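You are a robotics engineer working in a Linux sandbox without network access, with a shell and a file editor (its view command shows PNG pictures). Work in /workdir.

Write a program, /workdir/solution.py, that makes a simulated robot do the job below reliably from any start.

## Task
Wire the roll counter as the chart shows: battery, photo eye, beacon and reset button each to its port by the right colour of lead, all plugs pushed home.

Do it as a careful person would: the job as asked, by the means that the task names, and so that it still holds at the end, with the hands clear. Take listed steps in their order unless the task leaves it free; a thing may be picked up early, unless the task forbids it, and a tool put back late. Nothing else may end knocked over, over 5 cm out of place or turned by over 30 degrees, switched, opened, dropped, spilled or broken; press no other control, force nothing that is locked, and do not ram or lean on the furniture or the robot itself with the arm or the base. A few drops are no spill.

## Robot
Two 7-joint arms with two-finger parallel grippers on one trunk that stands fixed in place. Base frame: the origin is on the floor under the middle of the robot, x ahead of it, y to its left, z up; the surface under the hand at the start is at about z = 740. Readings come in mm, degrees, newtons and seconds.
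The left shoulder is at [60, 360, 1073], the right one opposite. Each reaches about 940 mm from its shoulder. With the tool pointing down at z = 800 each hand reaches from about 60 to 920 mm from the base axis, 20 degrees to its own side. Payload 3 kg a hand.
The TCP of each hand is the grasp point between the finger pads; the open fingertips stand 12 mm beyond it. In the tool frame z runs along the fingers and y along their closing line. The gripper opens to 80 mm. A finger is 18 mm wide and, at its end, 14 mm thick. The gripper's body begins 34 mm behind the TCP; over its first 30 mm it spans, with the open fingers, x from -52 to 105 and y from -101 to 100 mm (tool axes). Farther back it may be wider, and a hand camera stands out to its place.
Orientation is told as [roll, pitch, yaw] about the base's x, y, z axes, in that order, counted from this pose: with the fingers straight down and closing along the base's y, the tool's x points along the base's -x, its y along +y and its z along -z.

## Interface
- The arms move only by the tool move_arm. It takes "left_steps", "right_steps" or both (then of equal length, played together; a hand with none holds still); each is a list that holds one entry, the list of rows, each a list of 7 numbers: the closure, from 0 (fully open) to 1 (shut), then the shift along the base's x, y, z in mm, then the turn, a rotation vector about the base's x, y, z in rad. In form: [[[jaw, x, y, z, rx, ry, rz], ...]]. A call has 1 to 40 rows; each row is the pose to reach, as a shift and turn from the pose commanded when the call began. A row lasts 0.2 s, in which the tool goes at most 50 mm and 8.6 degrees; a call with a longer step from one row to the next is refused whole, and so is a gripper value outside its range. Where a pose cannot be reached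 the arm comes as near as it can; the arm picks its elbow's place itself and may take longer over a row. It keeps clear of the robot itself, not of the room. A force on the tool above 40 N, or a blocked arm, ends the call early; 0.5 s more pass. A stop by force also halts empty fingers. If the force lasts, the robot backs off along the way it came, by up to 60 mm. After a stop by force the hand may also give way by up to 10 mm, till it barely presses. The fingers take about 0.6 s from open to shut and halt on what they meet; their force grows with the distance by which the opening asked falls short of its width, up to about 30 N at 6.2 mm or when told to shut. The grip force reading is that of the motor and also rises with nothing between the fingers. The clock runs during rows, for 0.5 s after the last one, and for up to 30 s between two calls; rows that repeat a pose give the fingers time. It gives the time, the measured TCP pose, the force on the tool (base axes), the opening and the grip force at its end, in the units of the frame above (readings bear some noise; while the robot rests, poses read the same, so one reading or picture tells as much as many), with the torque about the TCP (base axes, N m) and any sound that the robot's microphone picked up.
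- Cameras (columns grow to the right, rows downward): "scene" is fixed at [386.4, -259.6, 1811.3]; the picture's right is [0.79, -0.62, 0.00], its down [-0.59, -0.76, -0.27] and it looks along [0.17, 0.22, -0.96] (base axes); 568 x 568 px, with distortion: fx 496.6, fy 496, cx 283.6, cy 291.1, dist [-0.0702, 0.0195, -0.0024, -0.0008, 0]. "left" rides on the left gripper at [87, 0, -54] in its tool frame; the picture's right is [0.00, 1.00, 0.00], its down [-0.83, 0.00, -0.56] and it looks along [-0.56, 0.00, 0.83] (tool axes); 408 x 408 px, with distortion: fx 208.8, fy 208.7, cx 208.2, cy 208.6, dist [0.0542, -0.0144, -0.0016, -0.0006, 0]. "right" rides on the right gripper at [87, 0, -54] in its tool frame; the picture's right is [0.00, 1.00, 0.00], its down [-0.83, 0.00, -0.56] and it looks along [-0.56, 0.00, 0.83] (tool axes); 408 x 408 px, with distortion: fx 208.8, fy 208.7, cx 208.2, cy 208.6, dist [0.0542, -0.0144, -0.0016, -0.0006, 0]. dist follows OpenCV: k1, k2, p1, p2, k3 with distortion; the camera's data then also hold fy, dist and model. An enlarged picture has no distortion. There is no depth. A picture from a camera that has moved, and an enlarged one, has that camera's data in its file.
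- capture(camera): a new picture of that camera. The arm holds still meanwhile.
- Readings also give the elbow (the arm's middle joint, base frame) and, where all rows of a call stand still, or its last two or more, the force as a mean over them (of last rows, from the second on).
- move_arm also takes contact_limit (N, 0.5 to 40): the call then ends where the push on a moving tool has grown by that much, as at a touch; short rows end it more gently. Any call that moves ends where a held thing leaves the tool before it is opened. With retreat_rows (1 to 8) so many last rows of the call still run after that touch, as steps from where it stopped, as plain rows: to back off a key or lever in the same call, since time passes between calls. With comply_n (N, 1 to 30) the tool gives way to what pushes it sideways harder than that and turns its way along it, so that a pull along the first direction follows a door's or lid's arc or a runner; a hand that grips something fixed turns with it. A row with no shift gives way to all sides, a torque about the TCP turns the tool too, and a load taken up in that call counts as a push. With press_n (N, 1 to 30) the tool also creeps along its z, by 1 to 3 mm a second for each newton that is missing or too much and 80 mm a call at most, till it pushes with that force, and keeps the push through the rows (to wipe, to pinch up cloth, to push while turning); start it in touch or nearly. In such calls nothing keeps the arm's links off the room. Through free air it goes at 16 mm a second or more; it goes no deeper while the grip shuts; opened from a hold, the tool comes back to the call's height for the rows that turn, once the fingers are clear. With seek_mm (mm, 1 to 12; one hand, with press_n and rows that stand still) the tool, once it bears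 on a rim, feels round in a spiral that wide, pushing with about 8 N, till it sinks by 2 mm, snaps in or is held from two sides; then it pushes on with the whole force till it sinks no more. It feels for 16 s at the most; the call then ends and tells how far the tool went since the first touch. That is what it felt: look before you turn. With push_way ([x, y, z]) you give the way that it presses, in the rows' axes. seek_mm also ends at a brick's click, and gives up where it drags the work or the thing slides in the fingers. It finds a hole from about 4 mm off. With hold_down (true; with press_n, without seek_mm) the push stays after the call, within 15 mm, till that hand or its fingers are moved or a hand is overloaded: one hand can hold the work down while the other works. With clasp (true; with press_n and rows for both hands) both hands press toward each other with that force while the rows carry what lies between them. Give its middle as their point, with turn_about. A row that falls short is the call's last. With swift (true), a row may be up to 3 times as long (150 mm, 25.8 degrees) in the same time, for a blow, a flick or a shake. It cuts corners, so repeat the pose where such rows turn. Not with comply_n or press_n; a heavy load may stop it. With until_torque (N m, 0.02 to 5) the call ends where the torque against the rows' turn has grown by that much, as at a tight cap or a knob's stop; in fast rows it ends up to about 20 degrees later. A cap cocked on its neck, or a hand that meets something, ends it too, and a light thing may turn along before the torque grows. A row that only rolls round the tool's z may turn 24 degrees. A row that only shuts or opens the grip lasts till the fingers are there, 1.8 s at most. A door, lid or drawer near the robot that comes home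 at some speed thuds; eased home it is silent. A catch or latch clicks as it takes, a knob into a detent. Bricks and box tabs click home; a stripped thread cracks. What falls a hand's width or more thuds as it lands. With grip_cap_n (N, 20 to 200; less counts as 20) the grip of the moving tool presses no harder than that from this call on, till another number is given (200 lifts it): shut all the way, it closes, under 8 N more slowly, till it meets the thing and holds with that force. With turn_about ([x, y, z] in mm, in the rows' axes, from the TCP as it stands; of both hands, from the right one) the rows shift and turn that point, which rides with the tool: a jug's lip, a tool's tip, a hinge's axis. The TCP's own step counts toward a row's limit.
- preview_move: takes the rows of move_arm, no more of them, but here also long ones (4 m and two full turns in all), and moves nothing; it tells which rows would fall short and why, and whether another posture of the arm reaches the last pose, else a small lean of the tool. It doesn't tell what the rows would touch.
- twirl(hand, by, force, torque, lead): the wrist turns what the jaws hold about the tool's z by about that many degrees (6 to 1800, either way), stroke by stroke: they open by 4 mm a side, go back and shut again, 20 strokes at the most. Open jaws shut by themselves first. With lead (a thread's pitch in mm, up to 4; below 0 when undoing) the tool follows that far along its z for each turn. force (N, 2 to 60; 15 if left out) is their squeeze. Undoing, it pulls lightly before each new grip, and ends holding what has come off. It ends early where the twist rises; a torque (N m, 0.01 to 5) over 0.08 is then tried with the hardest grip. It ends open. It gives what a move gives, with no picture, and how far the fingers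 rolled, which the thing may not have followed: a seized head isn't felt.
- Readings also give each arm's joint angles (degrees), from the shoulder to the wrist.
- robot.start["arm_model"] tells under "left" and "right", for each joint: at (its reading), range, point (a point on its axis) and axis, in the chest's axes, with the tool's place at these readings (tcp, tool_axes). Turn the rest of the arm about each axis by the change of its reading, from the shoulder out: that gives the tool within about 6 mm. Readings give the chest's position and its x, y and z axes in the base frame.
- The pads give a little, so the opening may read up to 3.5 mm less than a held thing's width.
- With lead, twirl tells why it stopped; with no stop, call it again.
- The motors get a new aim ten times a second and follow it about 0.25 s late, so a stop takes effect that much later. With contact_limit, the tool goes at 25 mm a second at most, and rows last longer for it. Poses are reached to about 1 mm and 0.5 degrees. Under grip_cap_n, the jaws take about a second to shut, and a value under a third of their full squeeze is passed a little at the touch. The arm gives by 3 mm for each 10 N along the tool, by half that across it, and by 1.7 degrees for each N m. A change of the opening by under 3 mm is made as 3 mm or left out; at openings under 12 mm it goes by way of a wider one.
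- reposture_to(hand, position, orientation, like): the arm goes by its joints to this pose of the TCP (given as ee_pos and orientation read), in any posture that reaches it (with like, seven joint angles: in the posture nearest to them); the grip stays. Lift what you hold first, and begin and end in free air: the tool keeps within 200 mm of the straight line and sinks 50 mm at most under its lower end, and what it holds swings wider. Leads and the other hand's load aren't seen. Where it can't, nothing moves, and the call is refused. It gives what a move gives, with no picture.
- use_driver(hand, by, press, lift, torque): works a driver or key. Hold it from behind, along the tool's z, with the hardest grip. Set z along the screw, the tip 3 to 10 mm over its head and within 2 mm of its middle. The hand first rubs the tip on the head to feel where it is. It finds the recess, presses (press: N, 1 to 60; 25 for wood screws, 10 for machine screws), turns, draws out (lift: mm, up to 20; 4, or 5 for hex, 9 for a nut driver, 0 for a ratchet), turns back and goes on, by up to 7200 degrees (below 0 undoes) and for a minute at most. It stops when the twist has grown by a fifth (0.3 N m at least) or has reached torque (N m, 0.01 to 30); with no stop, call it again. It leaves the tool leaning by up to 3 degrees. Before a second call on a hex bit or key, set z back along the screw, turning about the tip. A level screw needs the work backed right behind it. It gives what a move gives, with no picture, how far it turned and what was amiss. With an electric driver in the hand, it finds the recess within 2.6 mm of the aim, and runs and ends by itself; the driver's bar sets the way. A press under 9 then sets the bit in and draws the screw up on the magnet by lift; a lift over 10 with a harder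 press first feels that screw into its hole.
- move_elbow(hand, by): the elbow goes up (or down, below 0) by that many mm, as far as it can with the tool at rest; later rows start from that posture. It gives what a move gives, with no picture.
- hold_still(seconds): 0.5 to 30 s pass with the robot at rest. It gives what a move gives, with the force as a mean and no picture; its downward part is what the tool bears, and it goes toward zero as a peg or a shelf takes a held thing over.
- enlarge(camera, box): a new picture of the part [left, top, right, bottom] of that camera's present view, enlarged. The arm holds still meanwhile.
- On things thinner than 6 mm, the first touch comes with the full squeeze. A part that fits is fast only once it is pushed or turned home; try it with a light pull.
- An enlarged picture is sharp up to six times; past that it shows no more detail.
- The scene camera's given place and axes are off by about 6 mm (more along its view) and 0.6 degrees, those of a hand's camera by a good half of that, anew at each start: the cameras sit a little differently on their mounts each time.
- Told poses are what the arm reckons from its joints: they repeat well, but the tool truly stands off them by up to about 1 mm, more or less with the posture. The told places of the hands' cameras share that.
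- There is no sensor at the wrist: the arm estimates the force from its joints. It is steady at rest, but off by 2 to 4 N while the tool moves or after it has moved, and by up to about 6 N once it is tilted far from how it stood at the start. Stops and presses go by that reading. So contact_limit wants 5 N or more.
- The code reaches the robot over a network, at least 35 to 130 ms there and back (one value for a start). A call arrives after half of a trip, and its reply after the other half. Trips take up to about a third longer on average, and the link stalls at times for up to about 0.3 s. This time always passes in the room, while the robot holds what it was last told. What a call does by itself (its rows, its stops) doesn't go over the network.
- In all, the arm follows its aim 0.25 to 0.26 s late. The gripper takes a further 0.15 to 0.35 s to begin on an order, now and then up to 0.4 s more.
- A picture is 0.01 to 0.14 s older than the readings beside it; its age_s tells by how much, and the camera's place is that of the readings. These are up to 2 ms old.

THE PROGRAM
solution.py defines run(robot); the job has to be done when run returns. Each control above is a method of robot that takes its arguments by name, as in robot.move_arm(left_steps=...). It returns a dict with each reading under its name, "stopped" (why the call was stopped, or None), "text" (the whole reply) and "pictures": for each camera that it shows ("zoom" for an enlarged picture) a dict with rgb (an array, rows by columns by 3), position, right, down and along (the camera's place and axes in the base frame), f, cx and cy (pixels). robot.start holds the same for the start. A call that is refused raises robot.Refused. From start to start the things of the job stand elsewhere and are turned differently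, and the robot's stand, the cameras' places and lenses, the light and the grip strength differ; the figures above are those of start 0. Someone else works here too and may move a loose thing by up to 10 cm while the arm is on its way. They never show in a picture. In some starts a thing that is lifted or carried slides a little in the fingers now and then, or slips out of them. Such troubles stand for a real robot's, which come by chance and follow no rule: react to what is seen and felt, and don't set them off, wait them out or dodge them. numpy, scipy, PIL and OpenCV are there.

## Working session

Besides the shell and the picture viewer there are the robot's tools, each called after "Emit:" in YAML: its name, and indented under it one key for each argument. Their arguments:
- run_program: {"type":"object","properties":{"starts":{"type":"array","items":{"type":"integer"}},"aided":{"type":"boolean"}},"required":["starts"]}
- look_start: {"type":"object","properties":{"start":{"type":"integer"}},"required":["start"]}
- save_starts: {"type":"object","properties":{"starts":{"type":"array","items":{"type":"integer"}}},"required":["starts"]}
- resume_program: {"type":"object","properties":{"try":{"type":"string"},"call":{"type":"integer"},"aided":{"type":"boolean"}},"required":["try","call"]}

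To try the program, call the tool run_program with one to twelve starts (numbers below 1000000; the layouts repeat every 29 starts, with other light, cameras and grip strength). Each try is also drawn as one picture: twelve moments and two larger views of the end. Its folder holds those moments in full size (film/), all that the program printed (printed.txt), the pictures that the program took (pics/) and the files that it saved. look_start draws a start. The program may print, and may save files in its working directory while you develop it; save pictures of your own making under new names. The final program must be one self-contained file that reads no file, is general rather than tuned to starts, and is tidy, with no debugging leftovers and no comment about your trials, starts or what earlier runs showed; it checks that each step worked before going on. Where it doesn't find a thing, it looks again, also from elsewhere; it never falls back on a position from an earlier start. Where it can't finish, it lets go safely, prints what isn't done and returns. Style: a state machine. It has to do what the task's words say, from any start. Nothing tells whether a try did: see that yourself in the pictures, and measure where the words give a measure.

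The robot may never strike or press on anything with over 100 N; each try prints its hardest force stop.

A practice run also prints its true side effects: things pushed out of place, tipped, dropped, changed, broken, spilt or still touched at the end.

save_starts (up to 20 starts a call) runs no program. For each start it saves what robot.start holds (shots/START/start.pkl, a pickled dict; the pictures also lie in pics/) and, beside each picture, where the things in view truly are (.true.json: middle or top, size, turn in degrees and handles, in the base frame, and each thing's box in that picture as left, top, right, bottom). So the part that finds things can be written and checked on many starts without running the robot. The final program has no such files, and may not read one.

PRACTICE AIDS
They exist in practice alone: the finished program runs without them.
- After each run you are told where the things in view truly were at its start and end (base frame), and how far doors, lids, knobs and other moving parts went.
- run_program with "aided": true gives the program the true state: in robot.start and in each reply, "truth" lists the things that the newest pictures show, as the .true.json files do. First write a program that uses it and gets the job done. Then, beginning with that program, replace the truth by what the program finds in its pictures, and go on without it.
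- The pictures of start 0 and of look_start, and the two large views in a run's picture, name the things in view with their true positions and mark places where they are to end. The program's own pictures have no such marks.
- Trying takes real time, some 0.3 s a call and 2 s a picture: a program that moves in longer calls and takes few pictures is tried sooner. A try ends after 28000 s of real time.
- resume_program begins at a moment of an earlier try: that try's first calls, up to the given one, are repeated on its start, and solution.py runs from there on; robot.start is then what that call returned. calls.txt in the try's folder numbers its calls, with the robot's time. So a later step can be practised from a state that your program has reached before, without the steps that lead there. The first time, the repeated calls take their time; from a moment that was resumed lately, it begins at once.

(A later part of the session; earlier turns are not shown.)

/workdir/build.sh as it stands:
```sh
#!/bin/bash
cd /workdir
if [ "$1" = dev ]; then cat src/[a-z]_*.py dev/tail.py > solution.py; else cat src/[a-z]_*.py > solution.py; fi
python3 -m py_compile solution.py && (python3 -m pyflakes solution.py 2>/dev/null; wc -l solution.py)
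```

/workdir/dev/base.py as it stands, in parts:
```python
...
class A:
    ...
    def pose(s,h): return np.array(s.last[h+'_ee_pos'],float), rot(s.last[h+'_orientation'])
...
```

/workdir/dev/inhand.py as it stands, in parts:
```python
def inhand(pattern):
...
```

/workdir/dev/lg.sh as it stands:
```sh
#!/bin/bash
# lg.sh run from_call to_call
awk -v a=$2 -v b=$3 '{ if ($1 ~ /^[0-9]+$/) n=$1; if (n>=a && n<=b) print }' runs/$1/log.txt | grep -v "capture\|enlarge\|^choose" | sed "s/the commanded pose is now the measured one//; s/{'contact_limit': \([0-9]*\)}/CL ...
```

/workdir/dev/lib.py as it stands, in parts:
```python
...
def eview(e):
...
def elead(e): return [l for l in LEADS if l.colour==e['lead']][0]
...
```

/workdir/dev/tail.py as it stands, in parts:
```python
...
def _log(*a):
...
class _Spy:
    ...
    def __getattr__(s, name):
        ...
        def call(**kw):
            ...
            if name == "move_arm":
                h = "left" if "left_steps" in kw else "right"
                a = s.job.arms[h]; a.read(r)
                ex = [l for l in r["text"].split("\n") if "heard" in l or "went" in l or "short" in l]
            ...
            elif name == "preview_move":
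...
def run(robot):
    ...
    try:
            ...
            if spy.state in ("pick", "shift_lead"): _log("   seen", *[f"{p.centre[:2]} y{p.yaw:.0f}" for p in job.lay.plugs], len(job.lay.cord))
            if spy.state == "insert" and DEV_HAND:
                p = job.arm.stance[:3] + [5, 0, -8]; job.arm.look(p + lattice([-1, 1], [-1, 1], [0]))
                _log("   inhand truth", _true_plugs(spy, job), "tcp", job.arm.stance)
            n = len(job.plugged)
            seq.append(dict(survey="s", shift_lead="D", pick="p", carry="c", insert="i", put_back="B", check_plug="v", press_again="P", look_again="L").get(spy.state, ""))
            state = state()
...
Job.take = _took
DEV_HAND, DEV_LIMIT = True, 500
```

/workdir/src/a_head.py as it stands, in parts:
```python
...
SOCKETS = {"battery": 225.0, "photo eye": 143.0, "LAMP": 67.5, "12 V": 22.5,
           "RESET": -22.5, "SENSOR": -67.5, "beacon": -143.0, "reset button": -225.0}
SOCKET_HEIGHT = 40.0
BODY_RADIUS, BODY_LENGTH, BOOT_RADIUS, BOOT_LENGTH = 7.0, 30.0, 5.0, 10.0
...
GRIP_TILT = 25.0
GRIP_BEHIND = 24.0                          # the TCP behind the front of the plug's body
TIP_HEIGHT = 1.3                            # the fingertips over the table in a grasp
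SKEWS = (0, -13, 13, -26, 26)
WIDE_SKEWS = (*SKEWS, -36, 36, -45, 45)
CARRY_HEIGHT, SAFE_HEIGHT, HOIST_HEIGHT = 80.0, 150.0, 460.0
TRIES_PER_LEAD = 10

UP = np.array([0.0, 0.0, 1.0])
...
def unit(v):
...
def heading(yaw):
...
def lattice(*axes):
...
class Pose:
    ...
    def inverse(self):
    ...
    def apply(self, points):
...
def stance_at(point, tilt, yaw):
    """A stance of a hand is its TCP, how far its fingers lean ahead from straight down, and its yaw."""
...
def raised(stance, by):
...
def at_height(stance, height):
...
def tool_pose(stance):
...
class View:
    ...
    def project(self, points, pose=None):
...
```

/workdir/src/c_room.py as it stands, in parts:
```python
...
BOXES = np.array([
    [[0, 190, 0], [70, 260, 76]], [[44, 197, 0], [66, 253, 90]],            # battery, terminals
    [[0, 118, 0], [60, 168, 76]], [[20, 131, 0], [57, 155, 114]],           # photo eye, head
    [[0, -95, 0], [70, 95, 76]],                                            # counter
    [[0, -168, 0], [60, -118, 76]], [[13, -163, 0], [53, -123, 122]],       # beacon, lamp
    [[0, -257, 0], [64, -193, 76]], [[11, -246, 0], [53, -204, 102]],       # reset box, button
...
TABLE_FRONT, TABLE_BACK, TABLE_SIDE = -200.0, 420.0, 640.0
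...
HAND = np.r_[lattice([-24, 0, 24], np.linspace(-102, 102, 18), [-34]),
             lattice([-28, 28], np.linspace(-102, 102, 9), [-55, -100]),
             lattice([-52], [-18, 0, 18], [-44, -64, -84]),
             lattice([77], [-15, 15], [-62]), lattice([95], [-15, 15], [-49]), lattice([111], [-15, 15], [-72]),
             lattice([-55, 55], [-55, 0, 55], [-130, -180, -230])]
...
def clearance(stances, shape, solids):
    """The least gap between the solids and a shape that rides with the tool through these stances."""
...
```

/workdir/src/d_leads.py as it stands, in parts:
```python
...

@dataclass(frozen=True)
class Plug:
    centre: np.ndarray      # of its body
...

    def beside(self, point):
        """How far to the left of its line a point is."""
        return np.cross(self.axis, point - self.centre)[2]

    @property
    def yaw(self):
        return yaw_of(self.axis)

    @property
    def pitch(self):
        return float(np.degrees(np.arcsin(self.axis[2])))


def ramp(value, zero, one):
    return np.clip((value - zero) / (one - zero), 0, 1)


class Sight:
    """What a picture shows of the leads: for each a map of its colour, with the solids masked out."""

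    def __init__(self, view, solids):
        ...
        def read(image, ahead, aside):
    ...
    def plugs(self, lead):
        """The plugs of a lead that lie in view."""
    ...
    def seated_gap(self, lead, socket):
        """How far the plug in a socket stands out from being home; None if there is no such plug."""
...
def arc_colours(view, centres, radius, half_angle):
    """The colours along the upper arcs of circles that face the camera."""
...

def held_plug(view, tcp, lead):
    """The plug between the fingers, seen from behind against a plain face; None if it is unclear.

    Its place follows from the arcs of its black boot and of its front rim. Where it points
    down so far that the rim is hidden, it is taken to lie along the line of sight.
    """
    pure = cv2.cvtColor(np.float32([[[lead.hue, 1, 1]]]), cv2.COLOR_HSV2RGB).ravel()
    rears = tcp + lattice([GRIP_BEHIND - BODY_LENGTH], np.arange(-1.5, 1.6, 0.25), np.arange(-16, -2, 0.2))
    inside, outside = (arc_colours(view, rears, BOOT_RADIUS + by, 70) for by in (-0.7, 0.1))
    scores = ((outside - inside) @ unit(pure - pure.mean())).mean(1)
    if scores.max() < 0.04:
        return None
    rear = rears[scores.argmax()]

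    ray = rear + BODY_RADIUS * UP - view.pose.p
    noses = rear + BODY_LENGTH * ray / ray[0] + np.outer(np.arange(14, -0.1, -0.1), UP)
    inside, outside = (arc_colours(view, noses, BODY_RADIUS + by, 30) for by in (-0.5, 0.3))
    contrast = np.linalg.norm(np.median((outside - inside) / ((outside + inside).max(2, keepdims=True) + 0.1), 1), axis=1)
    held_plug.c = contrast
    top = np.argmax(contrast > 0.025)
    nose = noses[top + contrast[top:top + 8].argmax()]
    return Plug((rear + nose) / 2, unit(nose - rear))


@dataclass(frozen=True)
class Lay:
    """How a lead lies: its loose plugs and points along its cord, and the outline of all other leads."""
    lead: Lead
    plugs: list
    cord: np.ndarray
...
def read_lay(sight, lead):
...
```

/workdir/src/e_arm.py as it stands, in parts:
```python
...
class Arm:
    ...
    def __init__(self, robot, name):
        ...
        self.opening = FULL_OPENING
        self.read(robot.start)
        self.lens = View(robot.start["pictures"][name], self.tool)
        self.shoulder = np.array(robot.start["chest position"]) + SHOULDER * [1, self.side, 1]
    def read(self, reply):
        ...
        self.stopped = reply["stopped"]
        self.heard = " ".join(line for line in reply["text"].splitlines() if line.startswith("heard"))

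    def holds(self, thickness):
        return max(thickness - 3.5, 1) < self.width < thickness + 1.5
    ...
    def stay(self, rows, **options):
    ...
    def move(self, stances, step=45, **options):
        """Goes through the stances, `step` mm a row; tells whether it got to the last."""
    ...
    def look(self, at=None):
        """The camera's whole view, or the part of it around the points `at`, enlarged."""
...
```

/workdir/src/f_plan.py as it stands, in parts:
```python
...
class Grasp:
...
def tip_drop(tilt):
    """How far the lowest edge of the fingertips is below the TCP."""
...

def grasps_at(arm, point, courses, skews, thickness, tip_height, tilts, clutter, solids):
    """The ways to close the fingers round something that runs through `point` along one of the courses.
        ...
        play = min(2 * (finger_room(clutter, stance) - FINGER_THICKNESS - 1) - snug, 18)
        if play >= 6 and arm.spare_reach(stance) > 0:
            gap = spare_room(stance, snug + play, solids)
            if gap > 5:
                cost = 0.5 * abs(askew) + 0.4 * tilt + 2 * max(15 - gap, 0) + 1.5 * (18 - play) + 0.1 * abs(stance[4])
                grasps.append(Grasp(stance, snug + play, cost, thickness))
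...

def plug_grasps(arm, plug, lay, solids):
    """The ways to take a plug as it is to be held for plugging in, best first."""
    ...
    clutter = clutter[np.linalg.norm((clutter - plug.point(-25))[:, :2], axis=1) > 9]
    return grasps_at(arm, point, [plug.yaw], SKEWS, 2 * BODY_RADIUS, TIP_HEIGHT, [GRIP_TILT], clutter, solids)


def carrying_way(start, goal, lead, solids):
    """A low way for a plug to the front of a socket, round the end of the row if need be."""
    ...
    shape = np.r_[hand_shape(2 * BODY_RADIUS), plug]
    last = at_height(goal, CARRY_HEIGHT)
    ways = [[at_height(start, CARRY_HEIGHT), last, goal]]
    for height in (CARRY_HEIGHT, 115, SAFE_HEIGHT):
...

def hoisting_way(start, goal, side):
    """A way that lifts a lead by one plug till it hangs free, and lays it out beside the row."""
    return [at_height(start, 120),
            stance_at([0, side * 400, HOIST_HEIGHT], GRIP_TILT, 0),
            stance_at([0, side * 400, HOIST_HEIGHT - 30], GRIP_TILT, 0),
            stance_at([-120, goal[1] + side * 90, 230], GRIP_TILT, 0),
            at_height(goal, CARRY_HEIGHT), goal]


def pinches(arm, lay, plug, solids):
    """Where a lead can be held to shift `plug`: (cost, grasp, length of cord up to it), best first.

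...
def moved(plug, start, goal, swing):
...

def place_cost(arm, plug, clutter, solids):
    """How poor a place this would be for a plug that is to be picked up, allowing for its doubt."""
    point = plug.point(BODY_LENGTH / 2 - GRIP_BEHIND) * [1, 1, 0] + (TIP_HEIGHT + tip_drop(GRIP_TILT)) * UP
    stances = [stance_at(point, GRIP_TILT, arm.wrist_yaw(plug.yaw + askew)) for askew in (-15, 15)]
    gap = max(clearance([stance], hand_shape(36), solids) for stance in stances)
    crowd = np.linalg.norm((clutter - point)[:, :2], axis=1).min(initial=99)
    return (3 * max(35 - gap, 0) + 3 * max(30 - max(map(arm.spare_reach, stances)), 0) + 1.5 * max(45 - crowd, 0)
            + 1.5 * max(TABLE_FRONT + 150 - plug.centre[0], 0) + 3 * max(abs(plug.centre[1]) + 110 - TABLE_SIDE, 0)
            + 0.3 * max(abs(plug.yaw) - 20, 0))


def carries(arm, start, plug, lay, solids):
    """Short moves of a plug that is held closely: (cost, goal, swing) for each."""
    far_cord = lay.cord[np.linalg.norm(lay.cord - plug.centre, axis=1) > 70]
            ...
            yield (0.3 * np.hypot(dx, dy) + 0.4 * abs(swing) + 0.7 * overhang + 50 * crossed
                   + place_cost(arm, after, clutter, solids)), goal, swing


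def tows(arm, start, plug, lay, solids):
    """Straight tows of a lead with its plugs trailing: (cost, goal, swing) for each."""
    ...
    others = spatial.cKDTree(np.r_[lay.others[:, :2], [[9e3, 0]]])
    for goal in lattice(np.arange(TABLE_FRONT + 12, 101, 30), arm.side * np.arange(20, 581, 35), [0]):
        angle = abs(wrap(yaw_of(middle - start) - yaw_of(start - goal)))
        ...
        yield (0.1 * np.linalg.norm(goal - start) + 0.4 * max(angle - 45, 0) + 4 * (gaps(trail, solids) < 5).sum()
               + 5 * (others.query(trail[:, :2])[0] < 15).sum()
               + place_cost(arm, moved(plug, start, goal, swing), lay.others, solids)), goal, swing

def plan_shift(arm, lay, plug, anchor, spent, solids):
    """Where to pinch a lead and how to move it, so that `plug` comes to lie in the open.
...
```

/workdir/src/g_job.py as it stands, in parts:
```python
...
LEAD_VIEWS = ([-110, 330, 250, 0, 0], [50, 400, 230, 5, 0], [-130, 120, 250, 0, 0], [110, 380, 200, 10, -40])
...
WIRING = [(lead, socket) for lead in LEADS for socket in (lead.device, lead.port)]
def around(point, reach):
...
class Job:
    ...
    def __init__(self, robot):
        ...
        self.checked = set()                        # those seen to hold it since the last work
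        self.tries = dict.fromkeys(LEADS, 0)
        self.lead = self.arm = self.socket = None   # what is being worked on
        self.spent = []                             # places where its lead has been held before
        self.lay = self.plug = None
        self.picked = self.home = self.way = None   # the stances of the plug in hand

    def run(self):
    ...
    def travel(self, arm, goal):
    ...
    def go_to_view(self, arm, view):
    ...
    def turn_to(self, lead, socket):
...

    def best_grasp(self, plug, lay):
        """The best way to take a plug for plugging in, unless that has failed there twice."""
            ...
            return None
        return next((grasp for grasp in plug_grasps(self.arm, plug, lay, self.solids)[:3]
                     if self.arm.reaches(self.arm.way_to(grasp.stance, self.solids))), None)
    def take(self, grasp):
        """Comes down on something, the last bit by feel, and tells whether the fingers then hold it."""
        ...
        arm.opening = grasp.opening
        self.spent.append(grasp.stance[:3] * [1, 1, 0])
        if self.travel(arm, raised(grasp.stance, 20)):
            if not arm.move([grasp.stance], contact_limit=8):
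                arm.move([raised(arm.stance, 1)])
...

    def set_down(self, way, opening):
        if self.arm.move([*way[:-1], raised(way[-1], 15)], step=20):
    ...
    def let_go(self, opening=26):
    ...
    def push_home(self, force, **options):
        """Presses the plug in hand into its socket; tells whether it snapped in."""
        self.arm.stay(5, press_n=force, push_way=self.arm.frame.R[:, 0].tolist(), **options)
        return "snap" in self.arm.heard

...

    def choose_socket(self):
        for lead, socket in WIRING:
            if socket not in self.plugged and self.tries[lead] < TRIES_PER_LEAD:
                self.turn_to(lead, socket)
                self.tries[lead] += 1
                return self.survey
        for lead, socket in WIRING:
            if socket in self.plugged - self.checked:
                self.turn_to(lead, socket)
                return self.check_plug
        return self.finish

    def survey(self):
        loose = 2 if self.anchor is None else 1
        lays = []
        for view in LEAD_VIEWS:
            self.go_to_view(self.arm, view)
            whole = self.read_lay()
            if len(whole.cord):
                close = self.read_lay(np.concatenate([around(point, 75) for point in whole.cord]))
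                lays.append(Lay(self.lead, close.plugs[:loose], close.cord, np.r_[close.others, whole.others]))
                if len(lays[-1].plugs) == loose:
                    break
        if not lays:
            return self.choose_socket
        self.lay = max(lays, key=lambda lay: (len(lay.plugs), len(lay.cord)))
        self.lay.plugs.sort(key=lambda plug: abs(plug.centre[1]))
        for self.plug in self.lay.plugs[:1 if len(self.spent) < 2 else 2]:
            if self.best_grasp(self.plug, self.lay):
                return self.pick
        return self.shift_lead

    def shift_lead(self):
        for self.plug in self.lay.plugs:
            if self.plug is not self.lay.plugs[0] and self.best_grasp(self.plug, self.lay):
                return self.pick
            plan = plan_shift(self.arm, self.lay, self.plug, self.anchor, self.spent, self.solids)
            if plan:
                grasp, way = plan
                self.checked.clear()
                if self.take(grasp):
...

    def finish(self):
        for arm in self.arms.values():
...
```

View /workdir/view/a.png

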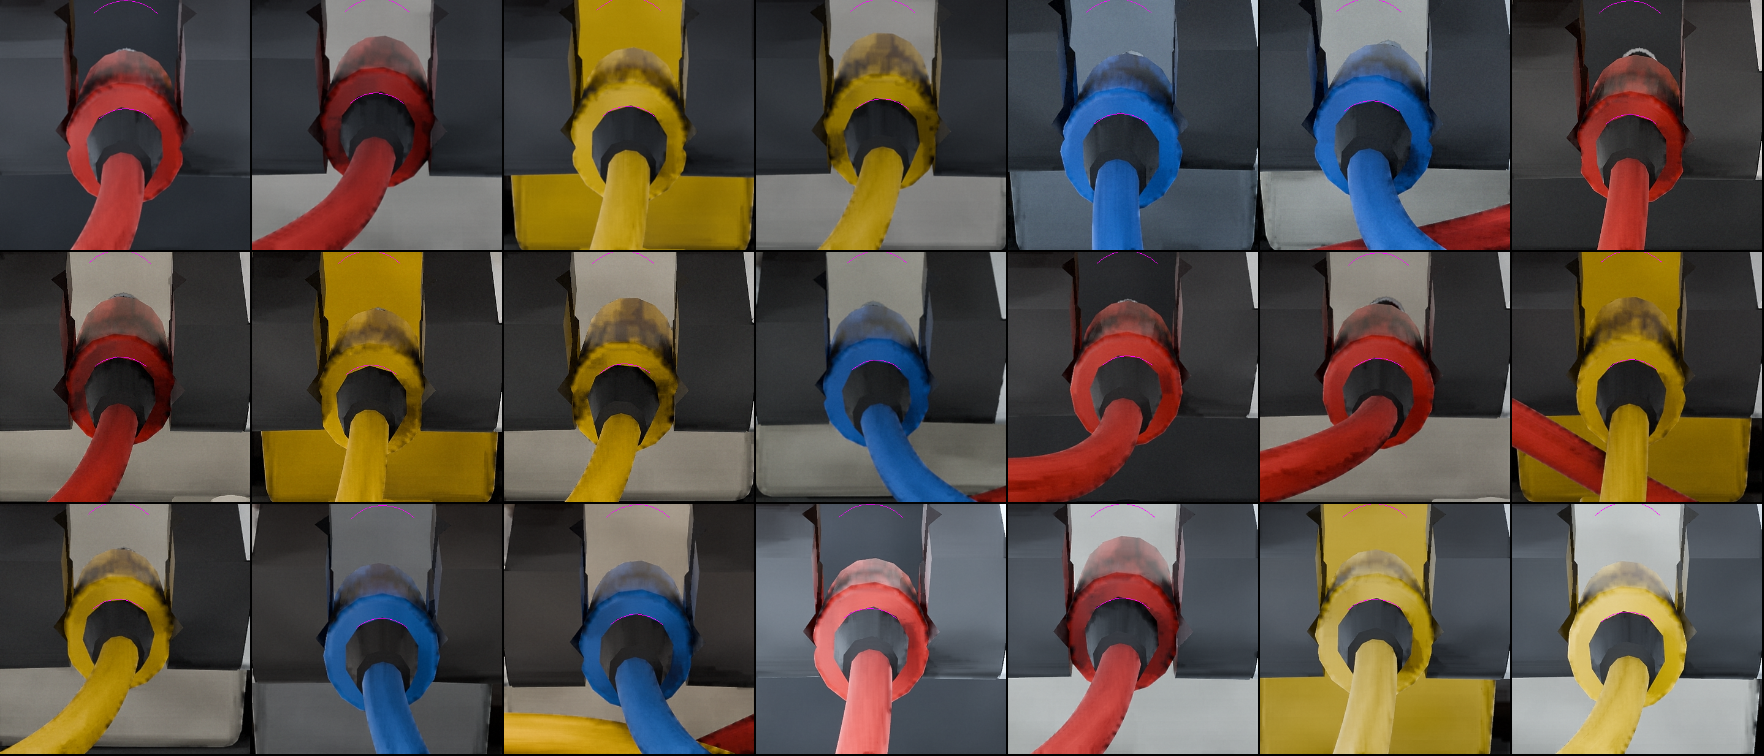

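```bash
cd /workdir && python3 - <<'EOF'
s=open('src/d_leads.py').read()
s=s.replace("""    inside, outside = (arc_colours(view, noses, BODY""","""    noses = noses[view.inside(view.project(noses + (BODY_RADIUS + 0.3) * UP), 3)]
    inside, outside = (arc_colours(view, noses, BODY""")
open('src/d_leads.py','w').write(s)
EOF
python3 dev/t10.py 01 green
```

```text
95 [ 0.    1.02  0.81  0.19 -0.04] [2.25 1.17 0.94 6.15 1.33]
['r1:3', 'r0:3', 'r0:3', 'r0:3', 'r4:1', 'r2:3', 'r-1:3', 'r-7:2', 'r-7:3', 'y0:9', 'r-6:3']
[ 1.11  0.91  0.75 -0.09 -0.03] [1.87 0.57 0.6  1.57 1.3 ] [-0.06  0.97]
```

View /workdir/view/a.png

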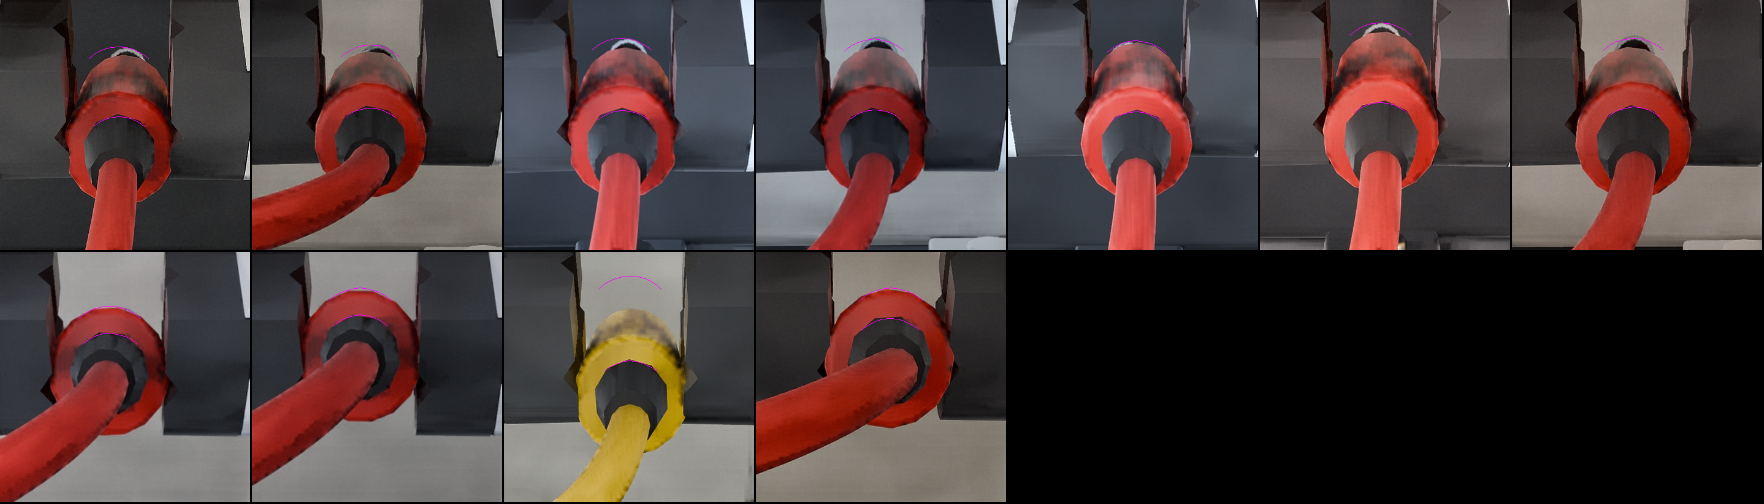

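```bash
cd /workdir && cat > dev/t14.py <<'EOF'
exec(open('dev/lib.py').read()); exec(open('dev/inhand.py').read())
E=inhand('01'); T=[];F=[]
for e in E:
    lead=elead(e); v=eview(e); p=held_plug(v,e['tool'].p,lead); tp=e['t']['tilt']-90
    c=held_plug.c; n=len(c)
    i=n-1-int((tp+1+5.6)*30*np.pi/180/0.1)
    if i<25: continue
    T.append((round(float(c[max(i-8,0):i+9].max()),3),lead.colour[0]+e['socket'][:3]))
    if lead.colour in('yellow','blue'): F.append((round(float(c[:i-20].max()),3),lead.colour[0]+e['socket'][:3]))
print(sorted(T)[:14]); print(sorted(F)[-8:])
EOF
python3 dev/t14.py
```

```text
[(0.046, 'bbea'), (0.048, 'rbat'), (0.059, 'bbea'), (0.061, 'bLAM'), (0.067, 'ySEN'), (0.069, 'bLAM'), (0.069, 'bbea'), (0.074, 'gres'), (0.08, 'r12 '), (0.082, 'gRES'), (0.084, 'ypho'), (0.088, 'gRES'), (0.09, 'r12 '), (0.092, 'bLAM')]
[(0.211, 'bLAM'), (0.251, 'bLAM'), (0.264, 'bLAM'), (0.266, 'bLAM'), (0.289, 'ySEN'), (0.3, 'bLAM'), (0.383, 'bLAM'), (0.383, 'bLAM')]
```

```bash
cd /workdir && python3 - <<'EOF'
s=open('src/d_leads.py').read()
a=s.index('def held_plug'); b=s.index('@dataclass(frozen=True)\nclass Lay')
new='''def held_plug(view, tcp, lead):
    """The plug between the fingers, seen from behind against a plain face.

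    Its height and pitch follow from the arcs of its black boot and of its front rim. Where
    the rim is hidden, the plug points down somewhat more steeply than the line of sight.
    """
    pure = cv2.cvtColor(np.float32([[[lead.hue, 1, 1]]]), cv2.COLOR_HSV2RGB).ravel()
    rears = tcp + lattice([GRIP_BEHIND - BODY_LENGTH], np.arange(-1.5, 1.6, 0.25), np.arange(-16, -2, 0.2))
    inside, outside = (arc_colours(view, rears, BOOT_RADIUS + by, 70) for by in (-0.7, 0.1))
    scores = ((outside - inside) @ unit(pure - pure.mean())).mean(1)
    if scores.max() < 0.04:
        return Plug(tcp + [GRIP_BEHIND - BODY_LENGTH / 2, 0, BODY_RADIUS - GRIP_HEIGHT], heading(0))
    rear = rears[scores.argmax()]

    ray = rear + BODY_RADIUS * UP - view.pose.p
    hidden = rear + BODY_LENGTH * ray / ray[0]
    noses = hidden + np.outer(np.arange(12.5, -1, -0.1), UP)
    noses = noses[view.inside(view.project(noses + (BODY_RADIUS + 0.8) * UP), 3)]
    inside, outside = (arc_colours(view, noses, BODY_RADIUS + by, 30) for by in (0, 0.8))
    steps = (outside - inside) / ((outside + inside).max(2, keepdims=True) + 0.1)
    contrast = np.linalg.norm(np.median(steps, 1), axis=1)
    top = np.argmax(np.r_[contrast[:-1] > 0.035, True])
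    nose = noses[top + contrast[top:top + 8].argmax()]
    if nose[2] < hidden[2] + 0.3:
        nose = hidden - 1.3 * UP
    return Plug((rear + nose) / 2, unit((nose - rear) * [1, 0, 1]))


'''
s=s[:a]+new+s[b:]
s=s.replace('''    def beside(self, point):
        """How far to the left of its line a point is."""
        return np.cross(self.axis, point - self.centre)[2]''','''    def beside(self, points):
        """How far to the left of its line these points are."""
        return np.cross(self.axis, points - self.centre)[..., 2]''')
open('src/d_leads.py','w').write(s)

s=open('src/a_head.py').read()
s=s.replace('''TIP_HEIGHT = 1.3                            # the fingertips over the table in a grasp
''','''GRIP_HEIGHT = 16.0                          # the TCP over the table as a plug is taken
TIP_HEIGHT = 1.3                            # the fingertips over the table in a grasp
''').replace("80.0, 150.0, 460.0","80.0, 150.0, 410.0").replace("TRIES_PER_LEAD = 10","TRIES_PER_LEAD = 14")
open('src/a_head.py','w').write(s)
EOF
python3 -c "
import numpy as np
print(1.3+12*np.cos(np.radians(25))+9*np.sin(np.radians(25)))"
sed -i 's/if p is None.*//' dev/t10.py; python3 dev/t10.py 01 green; grep -h "inhand" runs/011*/log.txt | head -5; dev/lg.sh 011_start53 60 100 200
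```

```text
15.979257800106094
95 [ 0.   -0.03  0.06  0.    0.07] [2.25 0.79 0.68 6.31 0.89]
['b1:-2', 'r0:2', 'r2:2', 'r-1:2', 'r-6:2']
[ 0.89 -0.03  0.02 -0.08  0.06] [2.18 0.63 0.62 0.99 0.91] [-0.03 -0.  ]
   inhand truth (-209 246 -246 y91 t4) (-52 224 38 y0 t94) tcp [-59.1 223.7  48.3  25.   -0.1]
   inhand truth (-81 390 6 y61 t90) (-54 142 39 y0 t91) tcp [-62.4 142.7  47.8  25.4  -0.3]
   inhand truth (-55 -68 39 y0 t90) (-15 143 39 y0 t90) tcp [-62.9 -67.8  48.4  25.    0.2]
   inhand truth (-54 -144 39 y0 t94) (-80 -382 6 y-56 t90) tcp [ -62.4 -143.6   48.5   25.1    0.2]
   inhand truth (-15 -143 39 y0 t91) (-52 67 39 y2 t98) tcp [-63.   66.8  49.3  25.1   0.1]
pick red 12 V t84.8 truth (-64 404 9 y58 t82) (-15 224 40 y0 t89)
 seen [-63.7 405.9] y58 306
 62 t89.4 l 9r [-68.7 398.1 136.4 25. 57.8] F [-1.7, -0.3, 2.4] w 79.6 g 0.0 
 take [-69.9 399.1 16. 25. 29.2] open 42 thick 14.0
 65 t92.7 l 8r [-70. 399. 35.6 24.8 29.2] F [-1.0, -0.5, 1.7] w 42.5 g 0.0 
 66 t94.1 l 1r [-69.8 398.5 16.2 25.1 29. ] F [1.0, -0.3, 2.9] w 42.5 g 0.1 CL8 
 67 t95.6 l 2r [-69.9 398.6 16.2 25.1 29. ] F [1.0, -0.3, 2.9] w 12.9 g 34.1 
carry red 12 V t95.6 truth (-62 403 9 y31 t83) (-15 224 40 y0 t89)
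 68 t100.4 l 21r [-59.3 22.6 49. 25.4 -0. ] F [-1.0, 0.1, 2.5] w 12.9 g 33.9 
insert red 12 V t100.4 truth (-51 22 42 y2 t83) (-15 224 40 y0 t90)
 inhand truth (-50 22 42 y2 t83) (-15 224 40 y0 t90) tcp [-59.3 22.6 49. 25.4 -0. ]
 70 t101.6 l 2r [-38.2 23.2 48.7 24.7 0.2] F [-0.3, 0.5, 2.4] w 12.9 g 33.7 
 71 t102.5 l 1r [-39.1 22.2 49.8 25.1 -0.2] F [0.2, -0.1, 1.9] w 12.9 g 34.3 
 72 t113.1 l 5r [-29.4 20.7 50.9 23.6 1.5] F [0.9, 0.2, 0.6] w 12.9 g 33.6 5 : it sank and bears again, or is held from two sides; the left tool went since the first touch: [1.7, -1.2, 0.7]
 73 t114.7 l 5r [-28.2 19.9 51. 22.9 1.7] F [-29.3, 8.4, 7.6] w 12.9 g 33.9 
 74 t116.0 l 3r [-49.4 23.1 48.9 25.4 -0.1] F [1.3, -0.5, 0.8] w 12.9 g 34.0 
put_back red 12 V t116.0 truth (-40 23 42 y2 t84) (-15 224 40 y1 t90)
 75 t121.5 l 24r [-69.8 398.4 30.9 25.3 28.8] F [-0.8, -0.8, 1.5] w 12.9 g 34.1 
 76 t122.7 l 1r [-69.1 398.7 17.7 25.3 29.4] F [-0.5, 0.1, 2.0] w 12.9 g 33.7 CL8 
 77 t124.2 l 2r [-69.6 398.3 17.6 25.1 29.2] F [-0.6, 0.3, 2.1] w 25.7 g 0.0 
 78 t125.6 l 3r [-69.5 399.2 150.8 25. 29.1] F [-1.1, -0.2, 0.8] w 25.7 g 0.0 
survey red 12 V t125.6 truth (-67 404 9 y74 t81) (-15 224 40 y1 t90)
 79 t127.5 l 6r [-110.5 329.7 249.1 0.3 -0.1] F [-0.5, -0.4, 1.3] w 80.0 g 0.0 
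 80 t128.3 l 1r [-110.2 329.5 249.1 0.2 -0. ] F [-0.2, -0.4, 2.1] w 80.0 g 0.1 
pick red 12 V t128.3 truth (-67 404 9 y74 t81) (-15 224 40 y1 t90)
 seen [-66.7 406.3] y74 296
 84 t132.4 l 9r [-68.9 397.3 136.3 25.1 61.9] F [0.6, -1.7, 1.3] w 80.0 g 0.1 
 take [-70.7 398.3 16. 25. 60. ] open 37 thick 14.0
 87 t135.1 l 5r [-70.1 399.3 36.6 24.6 59.9] F [-1.2, -1.6, 2.3] w 36.7 g 0.1 
 88 t136.6 l 1r [-70.9 397.4 15.5 25. 59.7] F [-0.6, -1.3, 2.4] w 36.7 g 0.0 CL8 
 89 t138.1 l 2r [-70.9 397.4 15.5 25. 59.7] F [-0.3, -1.2, 1.7] w 13.3 g 33.9 
carry red 12 V t138.1 truth (-67 404 10 y60 t82) (-15 224 40 y1 t90)
 90 t142.9 l 21r [-60. 22.3 49. 25.4 -0.1] F [1.5, -0.5, 1.8] w 12.9 g 33.8 
insert red 12 V t142.9 truth (-52 22 43 y1 t83) (-15 224 40 y1 t90)
 inhand truth (-52 22 43 y1 t83) (-15 224 40 y1 t90) tcp [-60. 22.3 49. 25.4 -0.1]
 92 t144.1 l 2r [-38.1 22.6 47.7 25. -0.2] F [-0.7, -0.4, 1.2] w 12.9 g 33.9 
 93 t144.9 l 1r [-39.6 22.9 48.9 24.8 0.5] F [-0.2, -0.2, 0.2] w 12.9 g 34.5 
 94 t155.2 l 5r [-28.3 20.7 49.5 23.6 2.7] F [-1.2, -0.2, 1.7] w 12.9 g 33.6 5 : it sank and bears again, or is held from two sides; the left tool went since the first touch: [1.4, -1.4, 0.1]
 95 t156.8 l 5r [-27.2 20.1 49.3 23. 2.8] F [-30.8, 7.6, 8.1] w 13.3 g 34.2 
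 96 t158.1 l 3r [-49.3 22.6 48.1 25.4 -0.1] F [0.7, -0.8, 1.8] w 12.9 g 33.6 
put_back red 12 V t158.1 truth (-42 22 43 y1 t84) (-15 224 40 y1 t90)
 97 t163.6 l 24r [-70.4 397.6 30.9 25. 59.4] F [-1.3, -1.7, 3.7] w 12.9 g 34.6 
 98 t164.8 l 1r [-70.9 396.8 16.7 25. 60.1] F [-1.2, -1.6, 1.5] w 12.9 g 34.2 CL8 
 99 t166.0 l 2r [-70.5 397.2 16.6 24.9 60.1] F [-1.0, -1.1, 1.5] w 26.1 g 0.1 
 100 t167.3 l 3r [-71.7 398.2 150. 24.9 60.1] F [0.7, -1.0, 1.4] w 26.1 g 0.1 
survey red 12 V t167.3 truth (-68 403 11 y75 t85) (-15 224 40 y1 t90)
```

```bash
cd /workdir && python3 - <<'EOF'
s=open('src/f_plan.py').read()
def rep(a,b,n=1):
    global s
    assert s.count(a)>=1,a
    s=s.replace(a,b)
rep('''def grasps_at(arm, point, courses, skews, thickness, tip_height, tilts, clutter, solids):''','''def grasps_at(arm, point, courses, skews, thickness, tip_height, tilts, clutter, solids, margin=6):''')
rep("if play >= 6 and","if play >= margin and")
rep("if gap > 5:\n                cost","if gap >= margin:\n                cost")
rep("def plug_grasps(arm, plug, lay, solids):","def plug_grasps(arm, plug, lay, solids, margin):")
rep('''    return grasps_at(arm, point, [plug.yaw], SKEWS, 2 * BODY_RADIUS, TIP_HEIGHT, [GRIP_TILT], clutter, solids)
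''','''    return grasps_at(arm, point, [plug.yaw], SKEWS, 2 * BODY_RADIUS, TIP_HEIGHT, [GRIP_TILT], clutter, solids, margin)


def seating_stance(stance, plug, lead, socket):
    """Where the hand is when the plug that it holds is home, leaning so as to level it if there is room."""
    tip = tool_pose(stance).inverse().apply(plug.point(BODY_LENGTH / 2 + lead.pin)) * [1, 0, 1]
    for tilt in np.linspace(stance[3] - plug.pitch, stance[3], 6):
        offset = tool_pose(stance_at([0, 0, 0], tilt, 0)).apply(tip)
        home = stance_at([lead.pin, SOCKETS[socket], SOCKET_HEIGHT] - offset, tilt, 0)
        if clearance([home], HAND, BOXES) > 3:
            break
    return home
''')
a=s.index('def hoisting_way'); b=s.index('def pinches')
s=s[:a]+'''def hoisting_way(start, goal, side):
    """A way that lifts a lead by one plug till it hangs free, and lays it out beside the row."""
    landing = side * max(side * goal[1] + 260, 400)
    return [at_height(start, 120),
            stance_at([55, landing, HOIST_HEIGHT], GRIP_TILT, 0),
            stance_at([10, landing - side * 150, 300], GRIP_TILT, 0),
            stance_at([-65, goal[1], SAFE_HEIGHT], GRIP_TILT, 0),
            at_height(goal, CARRY_HEIGHT), goal]


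'''+s[b:]
rep('''def place_cost(arm, plug, clutter, solids):
    """How poor a place this would be for a plug that is to be picked up, allowing for its doubt."""
    point = plug.point(BODY_LENGTH / 2 - GRIP_BEHIND) * [1, 1, 0] + (TIP_HEIGHT + tip_drop(GRIP_TILT)) * UP
''','''def place_cost(arm, plug, clutter, anchor, solids):
    """How poor a place this would be for a plug that is to be picked up, allowing for its doubt.

    A lead that is plugged in at `anchor` stays on the table, but draws back a plug that is far from there.
    """
    point = plug.point(BODY_LENGTH / 2 - GRIP_BEHIND) * [1, 1, 0] + GRIP_HEIGHT * UP
''')
rep('''    return (3 * max(35 - gap, 0) + 3 * max(30 - max(map(arm.spare_reach, stances)), 0) + 1.5 * max(45 - crowd, 0)
            + 1.5 * max(TABLE_FRONT + 150 - plug.centre[0], 0) + 3 * max(abs(plug.centre[1]) + 110 - TABLE_SIDE, 0)
            + 0.3 * max(abs(plug.yaw) - 20, 0))


def carries(arm, start, plug, lay, solids):''','''    border, stretch = (150, 0) if anchor is None else (70, np.linalg.norm(plug.centre - anchor))
    return (3 * max(35 - gap, 0) + 3 * max(30 - max(map(arm.spare_reach, stances)), 0) + 1.5 * max(45 - crowd, 0)
            + 1.5 * max(TABLE_FRONT + border - plug.centre[0], 0) + 3 * max(abs(plug.centre[1]) + 110 - TABLE_SIDE, 0)
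            + 0.3 * max(abs(plug.yaw) - 20, 0) + 1.5 * max(stretch - 255, 0))


def resting_stance(arm, clutter, anchor, solids):
    """Where to put down a plug that is in the hand."""
    places = lattice(np.arange(-120, 100, 30), arm.side * np.arange(20, 480, 40), [GRIP_HEIGHT])
    place = min(places, key=lambda place: place_cost(arm, Plug(place, heading(0)), clutter, anchor, solids)
                + 0.1 * np.linalg.norm(place - arm.stance[:3]))
    return stance_at(place, arm.stance[3], 0)


def carries(arm, start, plug, lay, anchor, solids):''')
rep("+ place_cost(arm, after, clutter, solids)), goal, swing","+ place_cost(arm, after, clutter, anchor, solids)), goal, swing")
rep("def tows(arm, start, plug, lay, solids):","def tows(arm, start, plug, lay, anchor, solids):")
rep('''    for goal in lattice(np.arange(TABLE_FRONT + 12''','''    hemmed_in = any(np.linalg.norm(other.centre - plug.centre) < 32 for other in lay.plugs if other is not plug)
    for goal in lattice(np.arange(TABLE_FRONT + 12''')
rep('''               + 5 * (others.query(trail[:, :2])[0] < 15).sum()
               + place_cost(arm, moved(plug, start, goal, swing), lay.others, solids)), goal, swing''','''               + 5 * (others.query(trail[:, :2])[0] < 15).sum() + 80 * hemmed_in
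               + place_cost(arm, moved(plug, start, goal, swing), lay.others, anchor, solids)), goal, swing''')
rep("(arm, start, plug, lay, solids):\n            end","(arm, start, plug, lay, anchor, solids):\n            end")
open('src/f_plan.py','w').write(s)

s=open('src/e_arm.py').read()
rep('''        self.read(robot.start)
''','''        self.sounds = []
        self.read(robot.start)
''')
rep('''        self.heard = " ".join(line for line in reply["text"].splitlines() if line.startswith("heard"))

''','''        self.sounds += [line for line in reply["text"].splitlines() if line.startswith("heard")]

    def heard(self, sound):
        """Whether there was such a sound since the last time that this was asked."""
        before = len(self.sounds)
        self.sounds = [line for line in self.sounds if sound not in line]
        return len(self.sounds) < before

''')
open('src/e_arm.py','w').write(s)

s=open('src/g_job.py').read()
rep('''        self.picked = self.home = self.way = None   # the stances of the plug in hand
''','''        self.home = None                            # the hand's stance with its plug home
        self.pushes = 0                             # with the plug that is in the hand
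''')
rep('''        self.tries = dict''','''        self.doubted = set()                        # those to be looked at before the work goes on
        self.tries = dict''')
rep('''    @property
    def anchor(self):
        """Where the lead's cord leaves the plug that is in already, if one is."""
        return next((np.array([-BODY_LENGTH - BOOT_LENGTH, SOCKETS[socket], SOCKET_HEIGHT])
                     for socket in self.plugged & {self.lead.device, self.lead.port}), None)
''','''    @property
    def first_socket(self):
        """The socket that holds the lead's other plug, if one does."""
        return next(iter(self.plugged & {self.lead.device, self.lead.port}), None)

    @property
    def anchor(self):
        """Where the cord leaves that plug."""
        return self.first_socket and np.array([-BODY_LENGTH - BOOT_LENGTH, SOCKETS[self.first_socket], SOCKET_HEIGHT])

    @property
    def porch(self):
        """Where a plug is held up for a look: before its socket, and a little aside for a plain backdrop."""
        point = [-GRIP_BEHIND - self.lead.pin - 14, SOCKETS[self.socket] + 8 * self.arm.side, SOCKET_HEIGHT + 4]
        return stance_at(point, GRIP_TILT, 0)
''')
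rep('''    def best_grasp(self, plug, lay):''','''    def best_grasp(self, plug, lay, margin=6):''')
rep("plug_grasps(self.arm, plug, lay, self.solids)[:3]","plug_grasps(self.arm, plug, lay, self.solids, margin)[:3]")
rep('''    def set_down(self''','''    def take_seated(self, socket, gap=0.0):
        stance = stance_at([-GRIP_BEHIND - gap, SOCKETS[socket], SOCKET_HEIGHT + GRIP_HEIGHT - BODY_RADIUS], GRIP_TILT, 0)
        return self.take(Grasp(stance, 26, 0, 2 * BODY_RADIUS))

    def set_down(self''')
rep('''return "snap" in self.arm.heard''','''return self.arm.heard("snap")''')
a=s.index('    def choose_socket'); b=s.index('    def finish')
s=s[:a]+'''    def choose_socket(self):
        if self.arm and self.arm.heard("pop"):
            self.doubted = set(self.plugged)
        waiting = [(lead, socket) for lead, socket in WIRING
                   if socket not in self.plugged and self.tries[lead] < TRIES_PER_LEAD]
        for lead, socket in WIRING:
            if socket in (self.doubted if waiting else self.plugged - self.checked):
                self.turn_to(lead, socket)
                return self.check_plug
        if not waiting:
            return self.finish
        self.turn_to(*waiting[0])
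        self.tries[self.lead] += 1
        return self.survey

    def survey(self):
        loose = 1 if self.first_socket else 2
        lays = []
        for view in LEAD_VIEWS:
            self.go_to_view(self.arm, view)
            whole = self.read_lay()
            lays.append(whole if len(whole.cord) == 0 else self.look_closer(whole, loose))
            if len(lays[-1].plugs) == loose:
                break
        self.lay = max(lays, key=lambda lay: (len(lay.plugs), len(lay.cord)))
        self.lay.plugs.sort(key=lambda plug: -self.arm.side * plug.beside(self.lay.cord).sum())
        for self.plug in self.lay.plugs[:1 if len(self.spent) < 2 else 2]:
            if self.best_grasp(self.plug, self.lay):
                return self.pick
        return self.unplug if self.first_socket and len(self.spent) >= 3 else self.shift_lead

    def shift_lead(self):
        for self.plug in self.lay.plugs:
            if self.plug is not self.lay.plugs[0] and self.best_grasp(self.plug, self.lay):
                return self.pick
            plan = plan_shift(self.arm, self.lay, self.plug, self.anchor, self.spent, self.solids)
            if plan:
                grasp, way = plan
                if self.take(grasp):
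                    self.set_down(way, grasp.opening)
                return self.choose_socket
        return self.unplug if self.first_socket else self.choose_socket

    def unplug(self):
        """The loose plug is out of reach: takes the other one out again, to lay the lead out afresh."""
        socket = self.first_socket
        if self.take_seated(socket):
            self.arm.move([self.arm.stance - [self.lead.pin + 16, 0, 0, 0, 0]], step=4)
            if self.arm.holds(2 * BODY_RADIUS) and not self.arm.stopped:
                self.arm.heard("pop")
                self.plugged.remove(socket)
                self.turn_to(self.lead, self.lead.device)
                return self.carry
            self.let_go()
        self.doubted.add(socket)
        return self.choose_socket

    def pick(self):
        self.travel(self.arm, raised(self.best_grasp(self.plug, self.lay).stance, 120))
        lay = self.read_lay(around(self.plug.centre, 55))
        near = [plug for plug in lay.plugs if np.linalg.norm(plug.centre - self.plug.centre) < 13]
        grasp = near and self.best_grasp(near[0], lay, margin=3)
        if not grasp:
            self.spent.append(self.plug.centre)
            return self.choose_socket
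        return self.carry if self.take(grasp) else self.choose_socket

    def carry(self):
        arm = self.arm
        if self.first_socket:
            arrived = arm.move(carrying_way(arm.stance, self.porch, self.lead, self.solids), step=25)
        else:
            way = hoisting_way(arm.stance, self.porch, arm.side)
            arrived = arm.move(way[:2], step=25) and arm.move(way[2:], step=25)
        self.pushes = 0
        return self.aim if arrived else self.put_down

    def aim(self):
        arm = self.arm
        arm.stay(1)
        if not arm.holds(2 * BODY_RADIUS):
            self.let_go()
            return self.choose_socket
        tcp = arm.stance[:3]
        plug = held_plug(arm.look(around(tcp + [5, 0, -4], 1)), tcp, self.lead)
        if plug.pitch > 13:
            return self.put_down
        self.home = seating_stance(arm.stance, plug, self.lead, self.socket)
        return self.insert

    def insert(self):
        arm = self.arm
        arm.move([self.home - [self.lead.pin + 6, 0, 0, 0, 0]], step=5)
        snapped = self.push_home(24, seek_mm=5) if self.pushes else self.push_home(24)
        if not snapped and arm.stance[0] > self.home[0] - self.lead.pin + 4:
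            snapped = self.push_home(30)
        if snapped or arm.stance[0] > self.home[0] - 2:
            self.let_go(24)
            self.plugged.add(self.socket)
            if not snapped:
                self.doubted.add(self.socket)
            return self.choose_socket
        self.pushes += 1
        arm.move([np.r_[self.porch[0], arm.stance[1:]], self.porch], step=8)
        return self.aim if self.pushes < 3 else self.put_down

    def put_down(self):
        rest = resting_stance(self.arm, self.lay.others, self.anchor, self.solids)
        self.set_down(carrying_way(rest, self.arm.stance, self.lead, self.solids)[-2::-1] + [rest], 26)
        return self.choose_socket

    def check_plug(self):
        self.doubted.discard(self.socket)
        self.gap = self.seated_gap()
        if self.gap is None:
            self.plugged.remove(self.socket)
        elif self.gap < 3.5 or self.tries[self.lead] >= TRIES_PER_LEAD:
            self.checked.add(self.socket)
        else:
            return self.press_again
        return self.choose_socket

    def press_again(self):
        self.tries[self.lead] += 1
        if self.take_seated(self.socket, self.gap):
            self.push_home(30)
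            self.let_go(24)
        return self.check_plug

'''+s[b:]
rep('''        self.spent.append(grasp.stance[:3] * [1, 1, 0])
''','''        self.spent.append(grasp.stance[:3] * [1, 1, 0])
        self.checked.clear()
''')
rep('''    def best_grasp(''','''    def look_closer(self, lay, loose):
        close = self.read_lay(np.concatenate([around(point, 75) for point in lay.cord]))
        return Lay(self.lead, close.plugs[:loose], close.cord, np.r_[close.others, lay.others])

    def best_grasp(''')
rep('''        self.pushes = 0                             #''','''        self.gap = None                             # by how much a plug stands out of its socket
        self.pushes = 0                             #''')
open('src/g_job.py','w').write(s)

s=open('src/d_leads.py').read()
s=s.replace("    held_plug.c = contrast\n","")
open('src/d_leads.py','w').write(s)

s=open('dev/tail.py').read()
a=s.index('            if spy.state == "insert" and DEV_HAND'); b=s.index('            n = len(job.plugged)')
s=s[:a]+s[b:]
s=s.replace('put_back="B"','put_down="B", unplug="U"')
s=s.replace("a = s.job.arms[h]; a.read(r)","a = s.job.arms[h]; keep = list(a.sounds); a.read(r); a.sounds = keep")
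s=s.replace("DEV_HAND, DEV_LIMIT = True, 500",'''_held = held_plug
def held_plug(view, tcp, lead):
    p = _held(view, tcp, lead); _log(f"   held pitch {p.pitch:.1f} centre", p.centre - tcp); return p
DEV_LIMIT = 700''')
open('dev/tail.py','w').write(s)
EOF
grep -n "heard" runs/010_start42/log.txt | head -4 | cut -c1-250; ./build.sh dev; grep -n "plug_grasps\|place_cost" src/*.py dev/t8.py | cut -c1-140
```

```text
130:   110 t134.5 l 5r [-22.4 225.5  48.9  22.7  -0.4] F [-2.0, -2.1, 0.2] w 12.6 g 26.6 {'press_n': 24, 'seek_mm': 6} stopped in row 5 (left hand): it sank and bears again, or is held from two sides; the commanded pose is now the measured one the le
159:   133 t176.9 l 5r [-20.5  22.1  49.2  22.2   3.1] F [-24.3, 1.8, 1.6] w 12.6 g 26.7 {'press_n': 30}  heard: snap
174:   144 t190.1 l 3r [-61.9 245.4 150.7  14.9  22.8] F [0.9, 0.1, -0.7] w 25.0 g 0.1   heard: pop
224:   184 t240.0 l 5r [-22.7 142.9  49.   22.3   0.3] F [-4.1, -1.5, -0.4] w 13.0 g 27.2 {'press_n': 24, 'seek_mm': 6} stopped in row 5 (left hand): it sank and bears again, or is held from two sides; the commanded pose is now the measured one the l
1290 solution.py
src/f_plan.py:48:def plug_grasps(arm, plug, lay, solids, margin):
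src/f_plan.py:140:def place_cost(arm, plug, clutter, anchor, solids):
src/f_plan.py:158:    place = min(places, key=lambda place: place_cost(arm, Plug(place, heading(0)), clutter, anchor, solids)
src/f_plan.py:176:                   + place_cost(arm, after, clutter, anchor, solids)), goal, swing
src/f_plan.py:194:               + place_cost(arm, moved(plug, start, goal, swing), lay.others, anchor, solids)), goal, swing
src/g_job.py:94:        return next((grasp for grasp in plug_grasps(self.arm, plug, lay, self.solids, margin)[:3]
dev/t8.py:24:        g=plug_grasps(arm,plug,lay,BOXES)
```

```bash
cd /workdir && python3 - <<'EOF'
s=open('src/g_job.py').read()
def rep(a,b):
    global s
    assert s.count(a)==1,a
    s=s.replace(a,b)
rep("self.lay = self.plug = None","self.lay = self.plug = self.grasp = None")
rep('''            if self.best_grasp(self.plug, self.lay):
                return self.pick
        return self.unplug''','''            self.grasp = self.best_grasp(self.plug, self.lay)
            if self.grasp:
                return self.pick
        return self.unplug''')
rep('''            if self.plug is not self.lay.plugs[0] and self.best_grasp(self.plug, self.lay):
                return self.pick''','''            self.grasp = self.best_grasp(self.plug, self.lay)
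            if self.grasp:
                return self.pick''')
rep("raised(self.best_grasp(self.plug, self.lay).stance, 120)","raised(self.grasp.stance, 120)")
open('src/g_job.py','w').write(s)
s=open('src/f_plan.py').read()
rep("    last = at_height(goal, CARRY_HEIGHT)\n","    last = at_height(goal, max(goal[2], CARRY_HEIGHT))\n")
open('src/f_plan.py','w').write(s)
EOF
./build.sh dev
```

```text
1292 solution.py
```

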